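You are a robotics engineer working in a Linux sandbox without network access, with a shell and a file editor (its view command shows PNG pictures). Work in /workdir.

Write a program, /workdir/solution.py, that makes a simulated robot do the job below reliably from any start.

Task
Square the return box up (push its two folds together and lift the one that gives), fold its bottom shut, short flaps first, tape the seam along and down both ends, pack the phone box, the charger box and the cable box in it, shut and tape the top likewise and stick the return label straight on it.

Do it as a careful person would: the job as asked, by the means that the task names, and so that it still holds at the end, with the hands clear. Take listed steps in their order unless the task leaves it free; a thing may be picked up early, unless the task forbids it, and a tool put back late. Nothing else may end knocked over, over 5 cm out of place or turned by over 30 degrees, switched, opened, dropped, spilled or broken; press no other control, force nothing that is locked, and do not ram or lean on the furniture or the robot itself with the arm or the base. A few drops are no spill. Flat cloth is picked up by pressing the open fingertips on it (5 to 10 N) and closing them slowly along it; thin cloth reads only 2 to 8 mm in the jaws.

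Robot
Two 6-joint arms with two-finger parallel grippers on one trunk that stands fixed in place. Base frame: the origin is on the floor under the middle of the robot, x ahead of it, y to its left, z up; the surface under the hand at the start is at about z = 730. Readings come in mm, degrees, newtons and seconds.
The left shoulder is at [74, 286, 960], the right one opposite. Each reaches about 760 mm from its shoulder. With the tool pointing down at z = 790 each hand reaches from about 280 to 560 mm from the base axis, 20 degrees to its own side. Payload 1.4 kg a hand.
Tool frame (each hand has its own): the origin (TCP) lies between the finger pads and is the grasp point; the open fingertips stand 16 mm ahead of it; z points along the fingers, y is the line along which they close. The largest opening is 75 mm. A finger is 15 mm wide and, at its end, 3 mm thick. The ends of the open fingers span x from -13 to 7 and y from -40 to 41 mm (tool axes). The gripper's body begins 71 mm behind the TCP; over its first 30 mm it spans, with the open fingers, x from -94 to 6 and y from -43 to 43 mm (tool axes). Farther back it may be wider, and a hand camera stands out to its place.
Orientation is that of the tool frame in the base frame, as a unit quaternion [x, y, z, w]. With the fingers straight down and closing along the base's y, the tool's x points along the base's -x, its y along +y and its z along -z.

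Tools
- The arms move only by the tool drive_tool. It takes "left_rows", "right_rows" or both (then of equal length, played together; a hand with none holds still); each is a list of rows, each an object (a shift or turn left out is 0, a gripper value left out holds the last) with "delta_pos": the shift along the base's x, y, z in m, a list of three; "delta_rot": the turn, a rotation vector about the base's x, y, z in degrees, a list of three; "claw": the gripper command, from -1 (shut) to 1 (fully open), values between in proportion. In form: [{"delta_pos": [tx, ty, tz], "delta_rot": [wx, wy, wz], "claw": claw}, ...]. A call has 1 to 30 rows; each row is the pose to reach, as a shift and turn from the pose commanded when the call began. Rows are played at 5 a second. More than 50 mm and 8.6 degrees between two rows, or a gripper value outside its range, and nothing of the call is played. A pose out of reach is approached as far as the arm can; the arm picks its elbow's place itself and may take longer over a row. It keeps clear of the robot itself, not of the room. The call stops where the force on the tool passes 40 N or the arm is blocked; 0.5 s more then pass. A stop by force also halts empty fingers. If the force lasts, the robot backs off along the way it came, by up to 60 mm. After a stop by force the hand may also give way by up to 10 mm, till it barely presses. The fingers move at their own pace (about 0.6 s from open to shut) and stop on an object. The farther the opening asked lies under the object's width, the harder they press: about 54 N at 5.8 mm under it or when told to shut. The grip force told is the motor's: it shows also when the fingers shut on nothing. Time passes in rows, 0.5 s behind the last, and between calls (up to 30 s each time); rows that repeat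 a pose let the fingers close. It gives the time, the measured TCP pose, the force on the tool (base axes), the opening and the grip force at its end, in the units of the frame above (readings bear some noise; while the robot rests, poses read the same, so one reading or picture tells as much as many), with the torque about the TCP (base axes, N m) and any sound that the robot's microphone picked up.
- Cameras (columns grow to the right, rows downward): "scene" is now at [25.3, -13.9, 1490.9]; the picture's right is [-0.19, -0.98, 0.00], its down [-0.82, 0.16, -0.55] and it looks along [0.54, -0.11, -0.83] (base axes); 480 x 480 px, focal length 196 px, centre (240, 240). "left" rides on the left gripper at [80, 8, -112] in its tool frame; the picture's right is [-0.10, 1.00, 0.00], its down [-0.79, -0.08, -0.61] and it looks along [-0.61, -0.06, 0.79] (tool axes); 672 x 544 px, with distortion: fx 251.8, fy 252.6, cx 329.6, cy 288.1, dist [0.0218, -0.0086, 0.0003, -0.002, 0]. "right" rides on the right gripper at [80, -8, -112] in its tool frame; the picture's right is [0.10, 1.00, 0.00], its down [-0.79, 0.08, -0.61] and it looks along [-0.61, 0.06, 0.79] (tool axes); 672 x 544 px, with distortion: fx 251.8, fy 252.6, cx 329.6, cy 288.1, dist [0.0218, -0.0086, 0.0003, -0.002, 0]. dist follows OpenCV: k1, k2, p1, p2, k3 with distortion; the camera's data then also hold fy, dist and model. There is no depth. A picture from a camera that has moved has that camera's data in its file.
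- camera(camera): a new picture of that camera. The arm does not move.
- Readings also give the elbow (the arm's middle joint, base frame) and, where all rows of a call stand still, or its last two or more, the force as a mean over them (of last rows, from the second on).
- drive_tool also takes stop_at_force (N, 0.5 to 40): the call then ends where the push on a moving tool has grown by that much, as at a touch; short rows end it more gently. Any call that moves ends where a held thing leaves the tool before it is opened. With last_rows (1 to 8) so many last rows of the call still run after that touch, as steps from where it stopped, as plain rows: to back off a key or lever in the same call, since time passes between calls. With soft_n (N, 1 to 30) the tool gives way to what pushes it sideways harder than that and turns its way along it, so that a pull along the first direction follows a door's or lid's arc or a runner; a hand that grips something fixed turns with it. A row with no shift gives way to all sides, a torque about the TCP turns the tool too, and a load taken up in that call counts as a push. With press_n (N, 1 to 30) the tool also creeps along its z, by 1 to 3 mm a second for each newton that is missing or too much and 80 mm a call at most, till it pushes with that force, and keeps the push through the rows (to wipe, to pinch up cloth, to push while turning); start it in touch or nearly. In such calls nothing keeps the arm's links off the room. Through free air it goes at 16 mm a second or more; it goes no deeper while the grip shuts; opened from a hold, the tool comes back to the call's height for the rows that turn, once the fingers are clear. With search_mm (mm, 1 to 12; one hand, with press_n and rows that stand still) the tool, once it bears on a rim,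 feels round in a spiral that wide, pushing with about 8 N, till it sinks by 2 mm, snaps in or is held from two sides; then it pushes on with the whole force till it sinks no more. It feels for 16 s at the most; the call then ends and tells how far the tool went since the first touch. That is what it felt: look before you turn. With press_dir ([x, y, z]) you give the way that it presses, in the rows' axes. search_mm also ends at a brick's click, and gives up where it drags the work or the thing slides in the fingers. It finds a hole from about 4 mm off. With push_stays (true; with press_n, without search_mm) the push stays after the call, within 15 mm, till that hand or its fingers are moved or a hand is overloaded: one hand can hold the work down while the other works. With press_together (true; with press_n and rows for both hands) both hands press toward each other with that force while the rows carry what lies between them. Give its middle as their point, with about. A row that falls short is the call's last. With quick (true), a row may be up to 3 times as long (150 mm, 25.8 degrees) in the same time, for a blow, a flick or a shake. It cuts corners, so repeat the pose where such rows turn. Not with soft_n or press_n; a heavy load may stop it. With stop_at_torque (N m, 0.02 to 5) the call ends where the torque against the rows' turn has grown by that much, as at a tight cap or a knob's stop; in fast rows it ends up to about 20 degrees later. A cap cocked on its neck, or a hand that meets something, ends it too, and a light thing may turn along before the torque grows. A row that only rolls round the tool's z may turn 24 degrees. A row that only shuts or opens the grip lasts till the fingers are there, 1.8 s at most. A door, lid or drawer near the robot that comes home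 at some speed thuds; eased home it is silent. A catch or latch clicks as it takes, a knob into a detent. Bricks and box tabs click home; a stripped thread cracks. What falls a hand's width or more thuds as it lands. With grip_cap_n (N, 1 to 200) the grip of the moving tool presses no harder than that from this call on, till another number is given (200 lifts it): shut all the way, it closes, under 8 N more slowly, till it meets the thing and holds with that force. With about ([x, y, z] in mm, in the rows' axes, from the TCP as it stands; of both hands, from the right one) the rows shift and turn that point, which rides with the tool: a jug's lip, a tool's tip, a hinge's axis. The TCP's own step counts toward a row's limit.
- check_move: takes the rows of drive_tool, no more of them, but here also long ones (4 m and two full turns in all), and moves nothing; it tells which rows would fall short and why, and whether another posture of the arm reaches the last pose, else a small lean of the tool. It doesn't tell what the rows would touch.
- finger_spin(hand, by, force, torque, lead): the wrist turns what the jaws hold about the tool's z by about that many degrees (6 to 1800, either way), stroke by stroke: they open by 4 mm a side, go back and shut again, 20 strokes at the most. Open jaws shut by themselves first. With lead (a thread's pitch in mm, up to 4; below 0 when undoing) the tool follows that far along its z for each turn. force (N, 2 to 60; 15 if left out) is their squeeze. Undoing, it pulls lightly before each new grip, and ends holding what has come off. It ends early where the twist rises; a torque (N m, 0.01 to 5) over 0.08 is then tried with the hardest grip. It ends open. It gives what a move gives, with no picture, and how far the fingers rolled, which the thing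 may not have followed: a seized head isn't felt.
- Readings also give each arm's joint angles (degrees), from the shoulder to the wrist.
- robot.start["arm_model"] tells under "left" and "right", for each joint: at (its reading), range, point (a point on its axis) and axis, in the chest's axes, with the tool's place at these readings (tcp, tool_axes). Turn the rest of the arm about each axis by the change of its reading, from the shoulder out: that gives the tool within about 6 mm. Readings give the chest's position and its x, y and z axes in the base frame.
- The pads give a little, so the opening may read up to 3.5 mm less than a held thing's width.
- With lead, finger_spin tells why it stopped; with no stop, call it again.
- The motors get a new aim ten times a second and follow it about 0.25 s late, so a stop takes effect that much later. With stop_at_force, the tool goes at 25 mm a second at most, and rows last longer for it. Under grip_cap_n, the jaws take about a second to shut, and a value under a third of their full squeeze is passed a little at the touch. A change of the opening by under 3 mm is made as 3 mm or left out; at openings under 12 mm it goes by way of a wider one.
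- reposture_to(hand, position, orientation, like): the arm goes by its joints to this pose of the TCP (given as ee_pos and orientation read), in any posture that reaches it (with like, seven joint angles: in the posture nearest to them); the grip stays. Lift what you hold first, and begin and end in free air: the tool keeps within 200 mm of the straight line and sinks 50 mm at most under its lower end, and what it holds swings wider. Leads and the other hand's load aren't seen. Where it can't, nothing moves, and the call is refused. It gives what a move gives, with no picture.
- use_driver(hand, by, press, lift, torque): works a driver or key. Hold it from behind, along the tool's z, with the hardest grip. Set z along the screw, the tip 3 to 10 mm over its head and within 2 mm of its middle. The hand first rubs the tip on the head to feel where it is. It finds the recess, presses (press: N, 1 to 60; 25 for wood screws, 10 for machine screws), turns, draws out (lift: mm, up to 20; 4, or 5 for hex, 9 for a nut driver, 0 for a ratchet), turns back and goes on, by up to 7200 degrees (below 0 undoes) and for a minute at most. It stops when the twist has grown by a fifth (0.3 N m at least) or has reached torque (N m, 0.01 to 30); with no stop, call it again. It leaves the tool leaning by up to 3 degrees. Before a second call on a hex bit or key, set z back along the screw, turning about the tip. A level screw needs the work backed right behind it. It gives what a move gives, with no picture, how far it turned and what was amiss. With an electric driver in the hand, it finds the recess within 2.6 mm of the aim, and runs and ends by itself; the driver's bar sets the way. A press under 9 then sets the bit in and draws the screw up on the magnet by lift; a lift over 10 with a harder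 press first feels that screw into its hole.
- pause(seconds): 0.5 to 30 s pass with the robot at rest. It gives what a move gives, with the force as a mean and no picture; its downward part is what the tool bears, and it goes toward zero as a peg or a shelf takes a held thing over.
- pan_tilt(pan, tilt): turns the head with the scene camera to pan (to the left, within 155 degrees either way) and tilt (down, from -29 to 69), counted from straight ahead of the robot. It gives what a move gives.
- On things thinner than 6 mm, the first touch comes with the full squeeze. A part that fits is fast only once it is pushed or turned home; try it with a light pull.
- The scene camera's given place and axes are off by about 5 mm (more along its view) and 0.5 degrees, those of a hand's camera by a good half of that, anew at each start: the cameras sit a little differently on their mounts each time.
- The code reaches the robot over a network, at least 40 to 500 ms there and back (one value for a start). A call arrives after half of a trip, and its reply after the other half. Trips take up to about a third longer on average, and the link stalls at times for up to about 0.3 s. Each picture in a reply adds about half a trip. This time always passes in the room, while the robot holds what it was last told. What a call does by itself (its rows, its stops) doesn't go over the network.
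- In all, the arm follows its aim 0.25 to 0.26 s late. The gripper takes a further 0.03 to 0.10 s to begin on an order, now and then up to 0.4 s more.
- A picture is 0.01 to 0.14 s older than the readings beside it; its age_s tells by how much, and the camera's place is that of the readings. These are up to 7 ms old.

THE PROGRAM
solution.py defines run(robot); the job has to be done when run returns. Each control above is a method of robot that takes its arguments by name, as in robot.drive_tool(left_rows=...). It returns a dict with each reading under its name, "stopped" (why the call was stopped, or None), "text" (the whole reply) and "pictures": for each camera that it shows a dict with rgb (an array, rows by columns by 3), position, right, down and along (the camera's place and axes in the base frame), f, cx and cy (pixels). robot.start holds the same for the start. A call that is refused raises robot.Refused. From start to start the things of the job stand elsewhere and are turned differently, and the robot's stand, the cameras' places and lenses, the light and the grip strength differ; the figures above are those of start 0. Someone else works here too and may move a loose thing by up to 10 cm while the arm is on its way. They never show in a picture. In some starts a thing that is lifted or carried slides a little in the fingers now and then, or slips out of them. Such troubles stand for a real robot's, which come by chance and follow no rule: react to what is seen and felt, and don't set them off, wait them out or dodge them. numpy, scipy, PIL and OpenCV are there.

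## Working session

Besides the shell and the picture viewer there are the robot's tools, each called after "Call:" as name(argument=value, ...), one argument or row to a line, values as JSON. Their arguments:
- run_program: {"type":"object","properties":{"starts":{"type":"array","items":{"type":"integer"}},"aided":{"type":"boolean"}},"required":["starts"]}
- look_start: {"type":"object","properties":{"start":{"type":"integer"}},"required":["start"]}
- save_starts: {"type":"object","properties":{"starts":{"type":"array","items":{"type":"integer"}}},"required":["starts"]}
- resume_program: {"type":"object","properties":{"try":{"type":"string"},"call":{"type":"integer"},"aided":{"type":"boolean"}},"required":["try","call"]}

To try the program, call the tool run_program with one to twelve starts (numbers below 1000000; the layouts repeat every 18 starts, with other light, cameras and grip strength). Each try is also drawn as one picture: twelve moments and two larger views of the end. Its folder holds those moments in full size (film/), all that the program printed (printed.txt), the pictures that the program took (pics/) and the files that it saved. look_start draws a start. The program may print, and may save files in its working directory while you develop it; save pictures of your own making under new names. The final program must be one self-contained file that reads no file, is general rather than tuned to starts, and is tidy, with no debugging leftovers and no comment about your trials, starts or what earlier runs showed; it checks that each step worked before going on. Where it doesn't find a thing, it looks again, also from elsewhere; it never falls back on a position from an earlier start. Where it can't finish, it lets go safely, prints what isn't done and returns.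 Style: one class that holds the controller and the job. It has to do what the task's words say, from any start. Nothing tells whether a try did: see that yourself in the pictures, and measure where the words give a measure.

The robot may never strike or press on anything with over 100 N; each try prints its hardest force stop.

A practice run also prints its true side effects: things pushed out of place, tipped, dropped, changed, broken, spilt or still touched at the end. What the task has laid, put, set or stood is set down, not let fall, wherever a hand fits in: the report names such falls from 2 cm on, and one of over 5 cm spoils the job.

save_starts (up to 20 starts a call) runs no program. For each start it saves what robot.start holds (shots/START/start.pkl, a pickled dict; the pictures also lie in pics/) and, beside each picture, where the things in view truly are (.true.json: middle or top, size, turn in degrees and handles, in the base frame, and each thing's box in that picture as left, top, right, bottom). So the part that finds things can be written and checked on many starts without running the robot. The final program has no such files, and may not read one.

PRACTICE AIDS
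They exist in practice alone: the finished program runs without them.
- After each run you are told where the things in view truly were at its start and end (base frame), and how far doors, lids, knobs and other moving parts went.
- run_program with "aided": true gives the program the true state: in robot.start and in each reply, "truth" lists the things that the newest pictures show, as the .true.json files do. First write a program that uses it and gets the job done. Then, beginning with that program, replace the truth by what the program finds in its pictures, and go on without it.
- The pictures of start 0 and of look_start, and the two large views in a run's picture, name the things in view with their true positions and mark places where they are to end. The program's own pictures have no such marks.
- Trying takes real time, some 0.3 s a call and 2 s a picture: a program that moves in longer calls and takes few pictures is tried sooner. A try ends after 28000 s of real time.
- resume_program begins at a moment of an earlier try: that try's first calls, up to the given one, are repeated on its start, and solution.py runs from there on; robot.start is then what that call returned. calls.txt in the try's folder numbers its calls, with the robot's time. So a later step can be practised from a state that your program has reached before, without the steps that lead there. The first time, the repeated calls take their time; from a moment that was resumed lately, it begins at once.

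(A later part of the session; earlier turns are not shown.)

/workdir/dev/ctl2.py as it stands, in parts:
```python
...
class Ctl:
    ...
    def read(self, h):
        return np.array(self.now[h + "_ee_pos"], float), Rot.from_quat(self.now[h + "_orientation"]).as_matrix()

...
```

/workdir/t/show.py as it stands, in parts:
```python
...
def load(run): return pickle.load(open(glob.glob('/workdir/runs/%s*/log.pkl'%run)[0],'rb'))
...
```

View /workdir/tmp/end132.png

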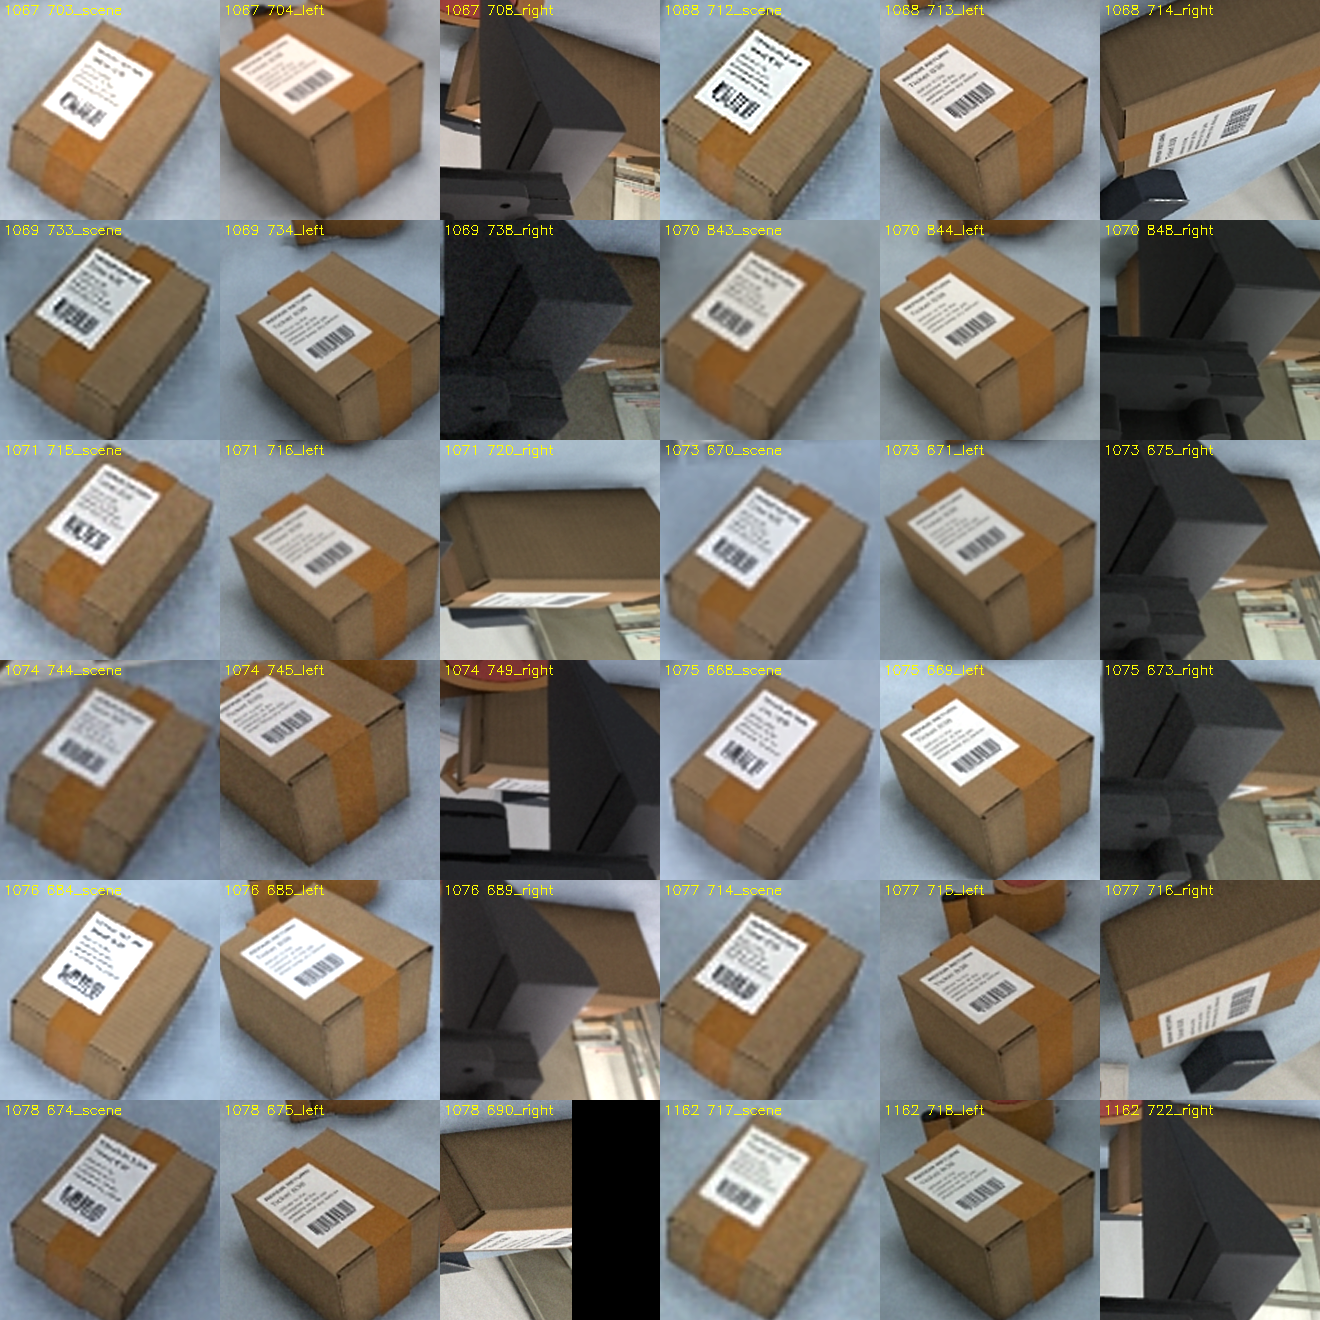

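View /workdir/tmp/tape132.png

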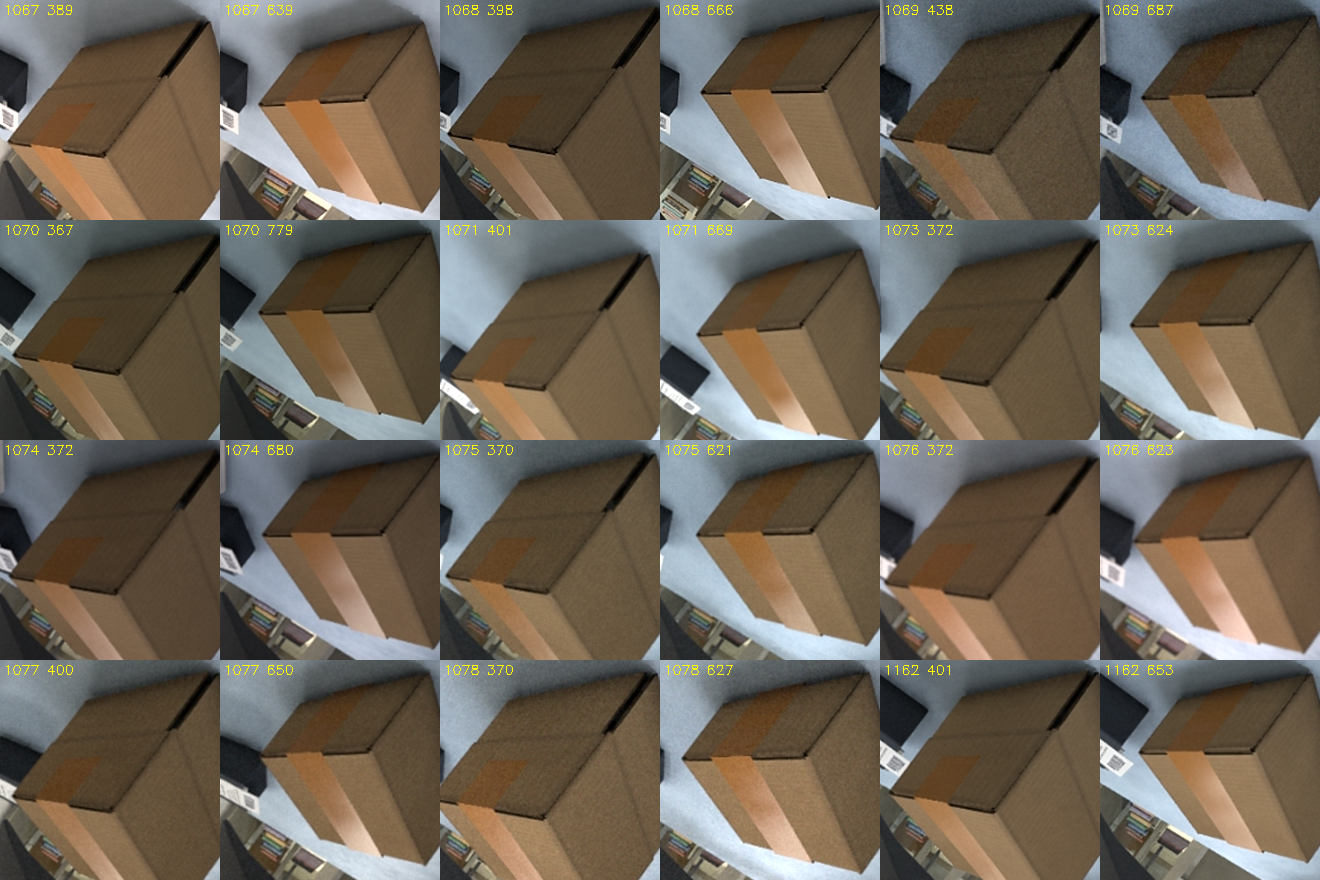

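View /workdir/runs/132_start1070/film.png

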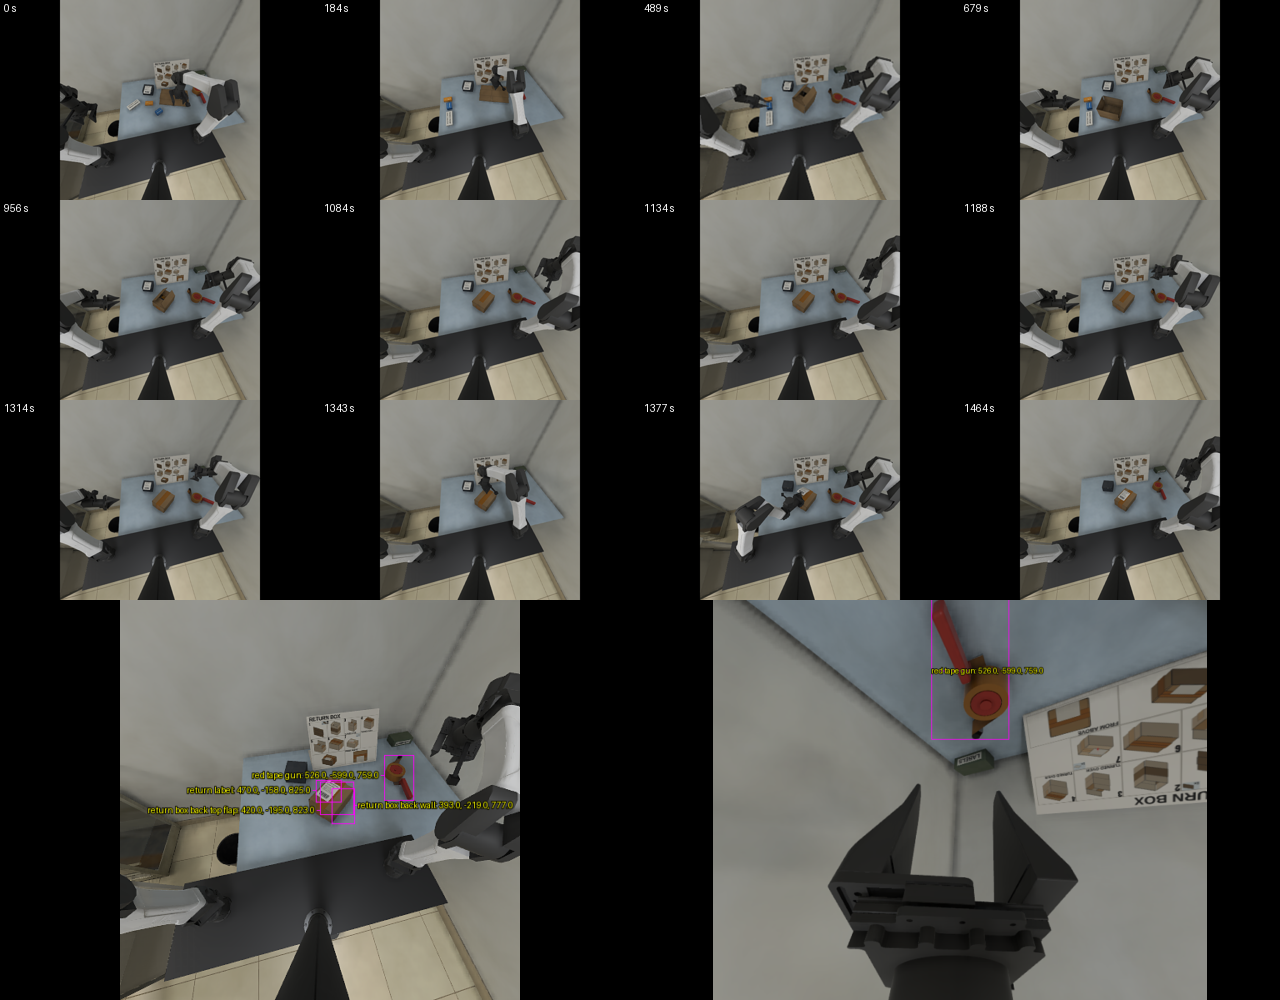

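```bash
cd /workdir; cat > t/q13.py <<'EOF'
import glob,json,cv2,numpy as np,os
def crop(p,c,size,label):
    j=json.load(open(p[:-3]+'json')); r=np.array(c)-np.array(j['position']); z=r@j['along']
    u=j['cx']+j['f']*(r@j['right'])/z; v=j['cy']+j['f']*(r@j['down'])/z; h=j['f']*size/z
    M=np.array([[110/h,0,110-u*110/h],[0,110/h,110-v*110/h]])
    o=cv2.warpAffine(cv2.imread(p),M,(220,220),flags=cv2.INTER_CUBIC); o=np.clip(o*1.4,0,255).astype(np.uint8)
    cv2.putText(o,label,(3,14),0,.45,(0,255,255),1); return o
num=lambda x:int(os.path.basename(x).split('_')[0])
d='runs/132_start1070'
ps=[p for p in sorted(glob.glob(d+'/pics/*.png'),key=num) if 612<=num(p)<=782]
print([os.path.basename(p)[:-4] for p in ps])
ims=[]
for p in ps:
    j=json.load(open(p[:-3]+'json')); r=np.array([440,-160,790])-np.array(j['position'])
    if r@j['along']>0.6*np.linalg.norm(r): ims.append(crop(p,[440,-160,790],150,os.path.basename(p)[:-4]))
ims=ims[:36]; ims+=[ims[0]*0]*(-len(ims)%6)
cv2.imwrite('tmp/a.png',np.vstack([np.hstack(ims[i:i+6]) for i in range(0,len(ims),6)]))
EOF
python3 t/q13.py; grep -n "FILLING *=\|FILLING," src/b_things.py; grep -n "def seal" -A32 src/f_box.py; grep -n "def pack" -A40 src/f_box.py | head -60
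```

```text
['613_scene', '614_left', '615_right', '616_scene', '617_left', '618_right', '628_scene', '632_scene', '633_left', '634_right', '637_scene', '638_left', '639_right', '640_scene', '641_left', '642_right', '646_right', '661_scene', '665_scene', '666_left', '667_right', '670_scene', '671_left', '672_right', '673_scene', '674_left', '675_right', '685_scene', '689_scene', '690_left', '691_right', '694_scene', '695_left', '696_right', '697_scene', '698_left', '699_right', '703_right', '714_right', '717_right', '725_scene', '729_right', '730_scene', '774_scene', '775_left', '776_right', '777_scene', '778_left', '779_right', '782_scene']
32:LYING, FILLING = np.array([470, -130, -75.0]), np.array([355, -5, -119.0])
327:    def seal(self):
328-        """Shut the creased flaps and tape them."""
329-        if min(self.things["box"][6:]) < 80 or not self.taped():
330-            self.bring_box(TAPING + 6 * X, (18, 6))
331-            self.tape()
332-        if not self.taped():
333-            raise RuntimeError("the tape does not cover the seam and both ends")
334-        self.sealed, self.things["box"][3:] = True, 90
335-
336-    # ------------------------------------------------------------ turning and packing
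337-    def lay_down(self):
338-        """Hang the box between two fingertips near its open end, so that it swings over, and set it on its far wall."""
339-        def tips(share, height, away=0, squeeze=0):
340-            ahead, bear = cos(38) * Y - sin(38) * Z, 0.13 * squeeze * Z * (height > 102)
341-            aslant = frame(cos(24) * ahead - sin(24) * X, np.cross(ahead, X)) @ turned(12 * Z)
342-            level = turned(-14 * (1 - share) * Z) @ frame(sin(74) * X - cos(74) * Z, -X)
343-            left = Spot(-(99 + away) * X + height * Z, level, np.array([-11, 0, 16.0]), 0, bear + squeeze * X)
344-            right = Spot((99 + away) * X + height * Z, aslant, np.array([6, 3, 16.0]), 0, bear - squeeze * X)
345-            return [on(start + share * (LYING - start), spot) for spot in (left, right)]
346-
347-        def play(pairs, **options):
348-            self.go(left=[pair[0] for pair in pairs], right=[pair[1] for pair in pairs], **options)
349-
350-        self.bring_box(TAPING + 14 * X, (22, 180))
351-        start = self.things["box"][:3] - 55 * heading(self.things["box"][2] + 90)
352-        self.approach(**dict(zip(HANDS, tips(0, 125, 42))))
353-        play([tips(0, 102 + rise, away) for rise, away in ((5, 28), (0, 15), (0, 8), (0, 2))], rows=2)
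354-        play([tips(0, 102, 0, 5)] * 2, rows=5)
355-        self.note("hung")
356-        play([tips(share, np.interp(share, np.linspace(0, 1, 5), (102, 142, 169, 182, 179)), 0, 5) for share in np.linspace(0, 1, 17)[1:]], rows=2)
357-        play([tips(1, 128, 0, 5)], step=4)
358-        self.note("down")
359-        play([tips(1, 128)], rows=4)
365:    def pack(self, name):
366-        """Put an item into the open box."""
367-        def choose():
368-            grasp = self.packing_grasp(name)
369-            if not grasp:
370-                raise RuntimeError(f"the {name} cannot be taken where it lies")
371-            return "left", grasp
372-
373-        def place(turn):
374-            axes = self.in_hand("left")[1]
375-            return np.array([*self.rim(Spot(u * X + w * Y, axes)).point[:2], self.things["box"][2] + turn - bearing(axes[0])])
376-
377-        def over(turn):
378-            return self.holding("left", place(turn), TABLE + 184)
379-
380-        u, w, turns, floor = PACKING[name][2:]
381-        self.bring_box(FILLING, (13, 5))
382-        if not self.packing_grasp(name):
383-            self.clear_table()
384-        self.take(name, choose)
385-        self.shift("left", HOVER * Z, step=20)
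386-        self.check_seat(name)
387-        turn = max(turns, key=lambda turn: self.leeway("left", over(turn)))
388-        self.travel("left", over(turn))
389-        self.note("over")
390-        self.look("box")
391-        self.go(step=25, left=[over(turn), self.holding("left", place(turn), TABLE + floor + 25)])
392-        self.note("down")
393-        self.expect("left", 18, "its way into the box")
394-        self.lower("left", place(turn), TABLE + floor, ITEMS[name][1] + 8)
395-        self.note("packed")
396-        self.shift("left", (175 - floor) * Z, step=25)
397-        self.lie[name] = PACKED
398-        if self.measure(name, [self.picture("left")], 20, 10) < FITS:
399-            raise RuntimeError(f"the {name} is not to be seen in the box")
400-        self.note("inbox", name, "%.2f %d" % self.share)
401-        del self.things[name]
402-
403-    def check_seat(self, name):
404-        """Make sure that a lifted item sits in the left hand as it was meant to be taken."""
405-        view, fits = self.picture("left"), []
```

View /workdir/tmp/a.png

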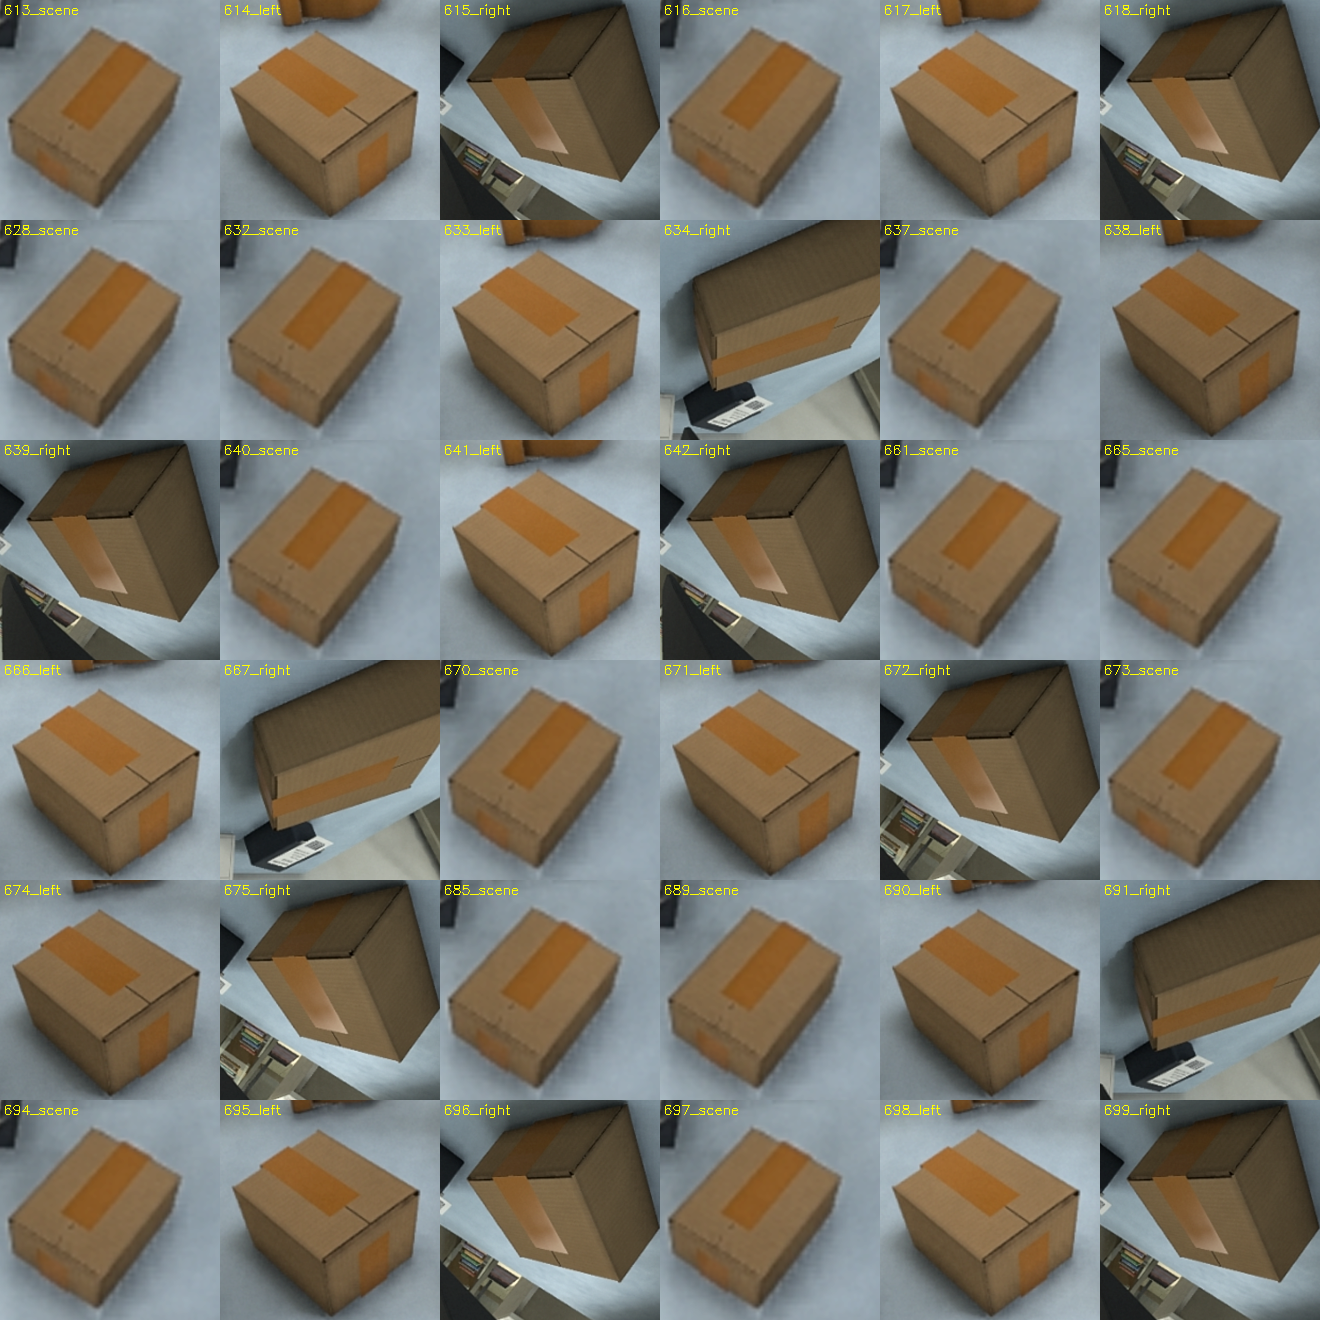

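```bash
cd /workdir; cat > t/q14.py <<'EOF'
exec(open('t/q13.py').read().split("d='runs")[0])
ims=[]
for d in sorted(glob.glob('runs/132_start*')):
    best=None
    for p in sorted(glob.glob(d+'/pics/*_scene.png'),key=num):
        o=crop(p,[325,12,770],115,'').astype(int)
        blue=((o[...,0]-o[...,2]>70)&(o[...,0]-o[...,1]>35))[50:170,50:170].sum()
        if blue>60 and num(p)>430: best=p
    lefts=[p for p in sorted(glob.glob(d+'/pics/*_left.png'),key=num) if num(p)<=num(best)]
    def over(p):
        j=json.load(open(p[:-3]+'json')); return np.hypot(j['position'][0]-325,j['position'][1]-12)<170
    q=[p for p in lefts if over(p)][-1]
    ims+=[crop(best,[325,12,770],130,d[-4:]+' '+os.path.basename(best)[:-4]),crop(q,[325,12,770],130,os.path.basename(q)[:-4])]
cv2.imwrite('tmp/b.png',np.vstack([np.hstack(ims[i:i+6]) for i in range(0,len(ims),6)]))
EOF
python3 t/q14.py; cmp solution.py runs/132_start1070/solution.py && echo "solution.py is the tested file"
```

```text
solution.py is the tested file
Traceback (most recent call last):
  File "/workdir/t/q14.py", line 9, in <module>
    lefts=[p for p in sorted(glob.glob(d+'/pics/*_left.png'),key=num) if num(p)<=num(best)]
                                                                                 ~~~^^^^^^
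  File "<string>", line 8, in <lambda>
  File "<frozen posixpath>", line 168, in basename
TypeError: expected str, bytes or os.PathLike object, not NoneType
```

View /workdir/tmp/b.png

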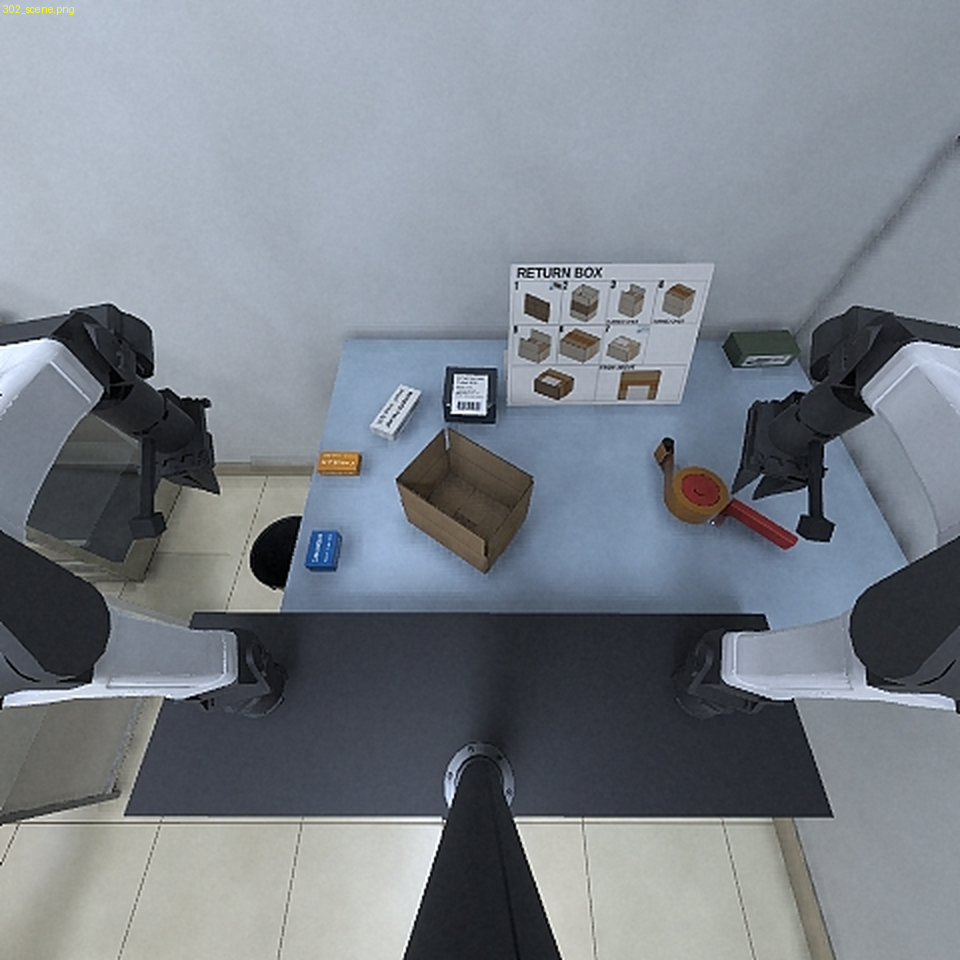

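```bash
cd /workdir; cat > t/q14.py <<'EOF'
exec(open('t/q13.py').read().split("d='runs")[0])
ims=[]
for d in sorted(glob.glob('runs/132_start*')):
    got=[]
    for p in sorted(glob.glob(d+'/pics/*_left.png'),key=num):
        j=json.load(open(p[:-3]+'json'))
        if num(p)<420 or np.hypot(j['position'][0]-325,j['position'][1]-12)>190: continue
        o=crop(p,[325,12,760],120,'').astype(int)[40:180,40:180]
        if ((o[...,0]>1.8*o[...,2]+8)&(o[...,0]>1.2*o[...,1])).sum()>60: got.append(p)
    print(d[-4:],[num(p) for p in got])
    ims.append(crop(got[-1],[325,12,760],120,d[-4:]+' '+os.path.basename(got[-1])[:-4]) if got else np.zeros((220,220,3),np.uint8))
cv2.imwrite('tmp/c132.png',np.vstack([np.hstack(ims[i:i+4]) for i in range(0,len(ims),4)]))
EOF
python3 t/q14.py
```

```text
1067 [457, 466, 478, 487]
1068 [466, 475, 487, 496]
1069 [506, 515, 527, 536]
1070 [435, 444, 456, 465]
1071 [478, 490, 499]
1073 [441, 450, 462, 471]
1074 [461, 470, 482, 491]
1075 [439, 448, 460, 469]
1076 [440, 449, 461, 470]
1077 [468, 477, 489, 498]
1078 [444, 453, 465, 474]
1162 [470, 479, 491, 500]
```

View /workdir/tmp/c132.png

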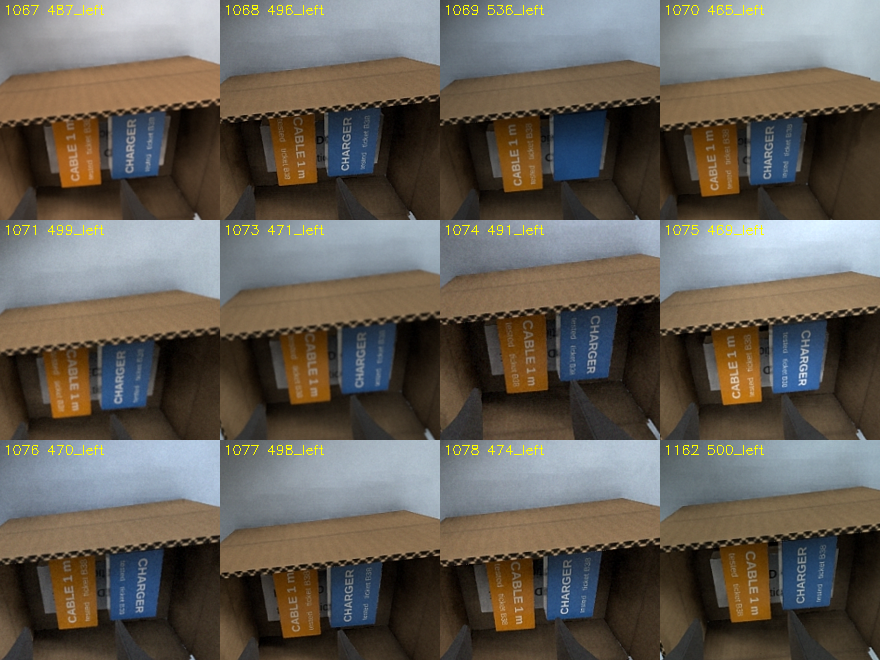

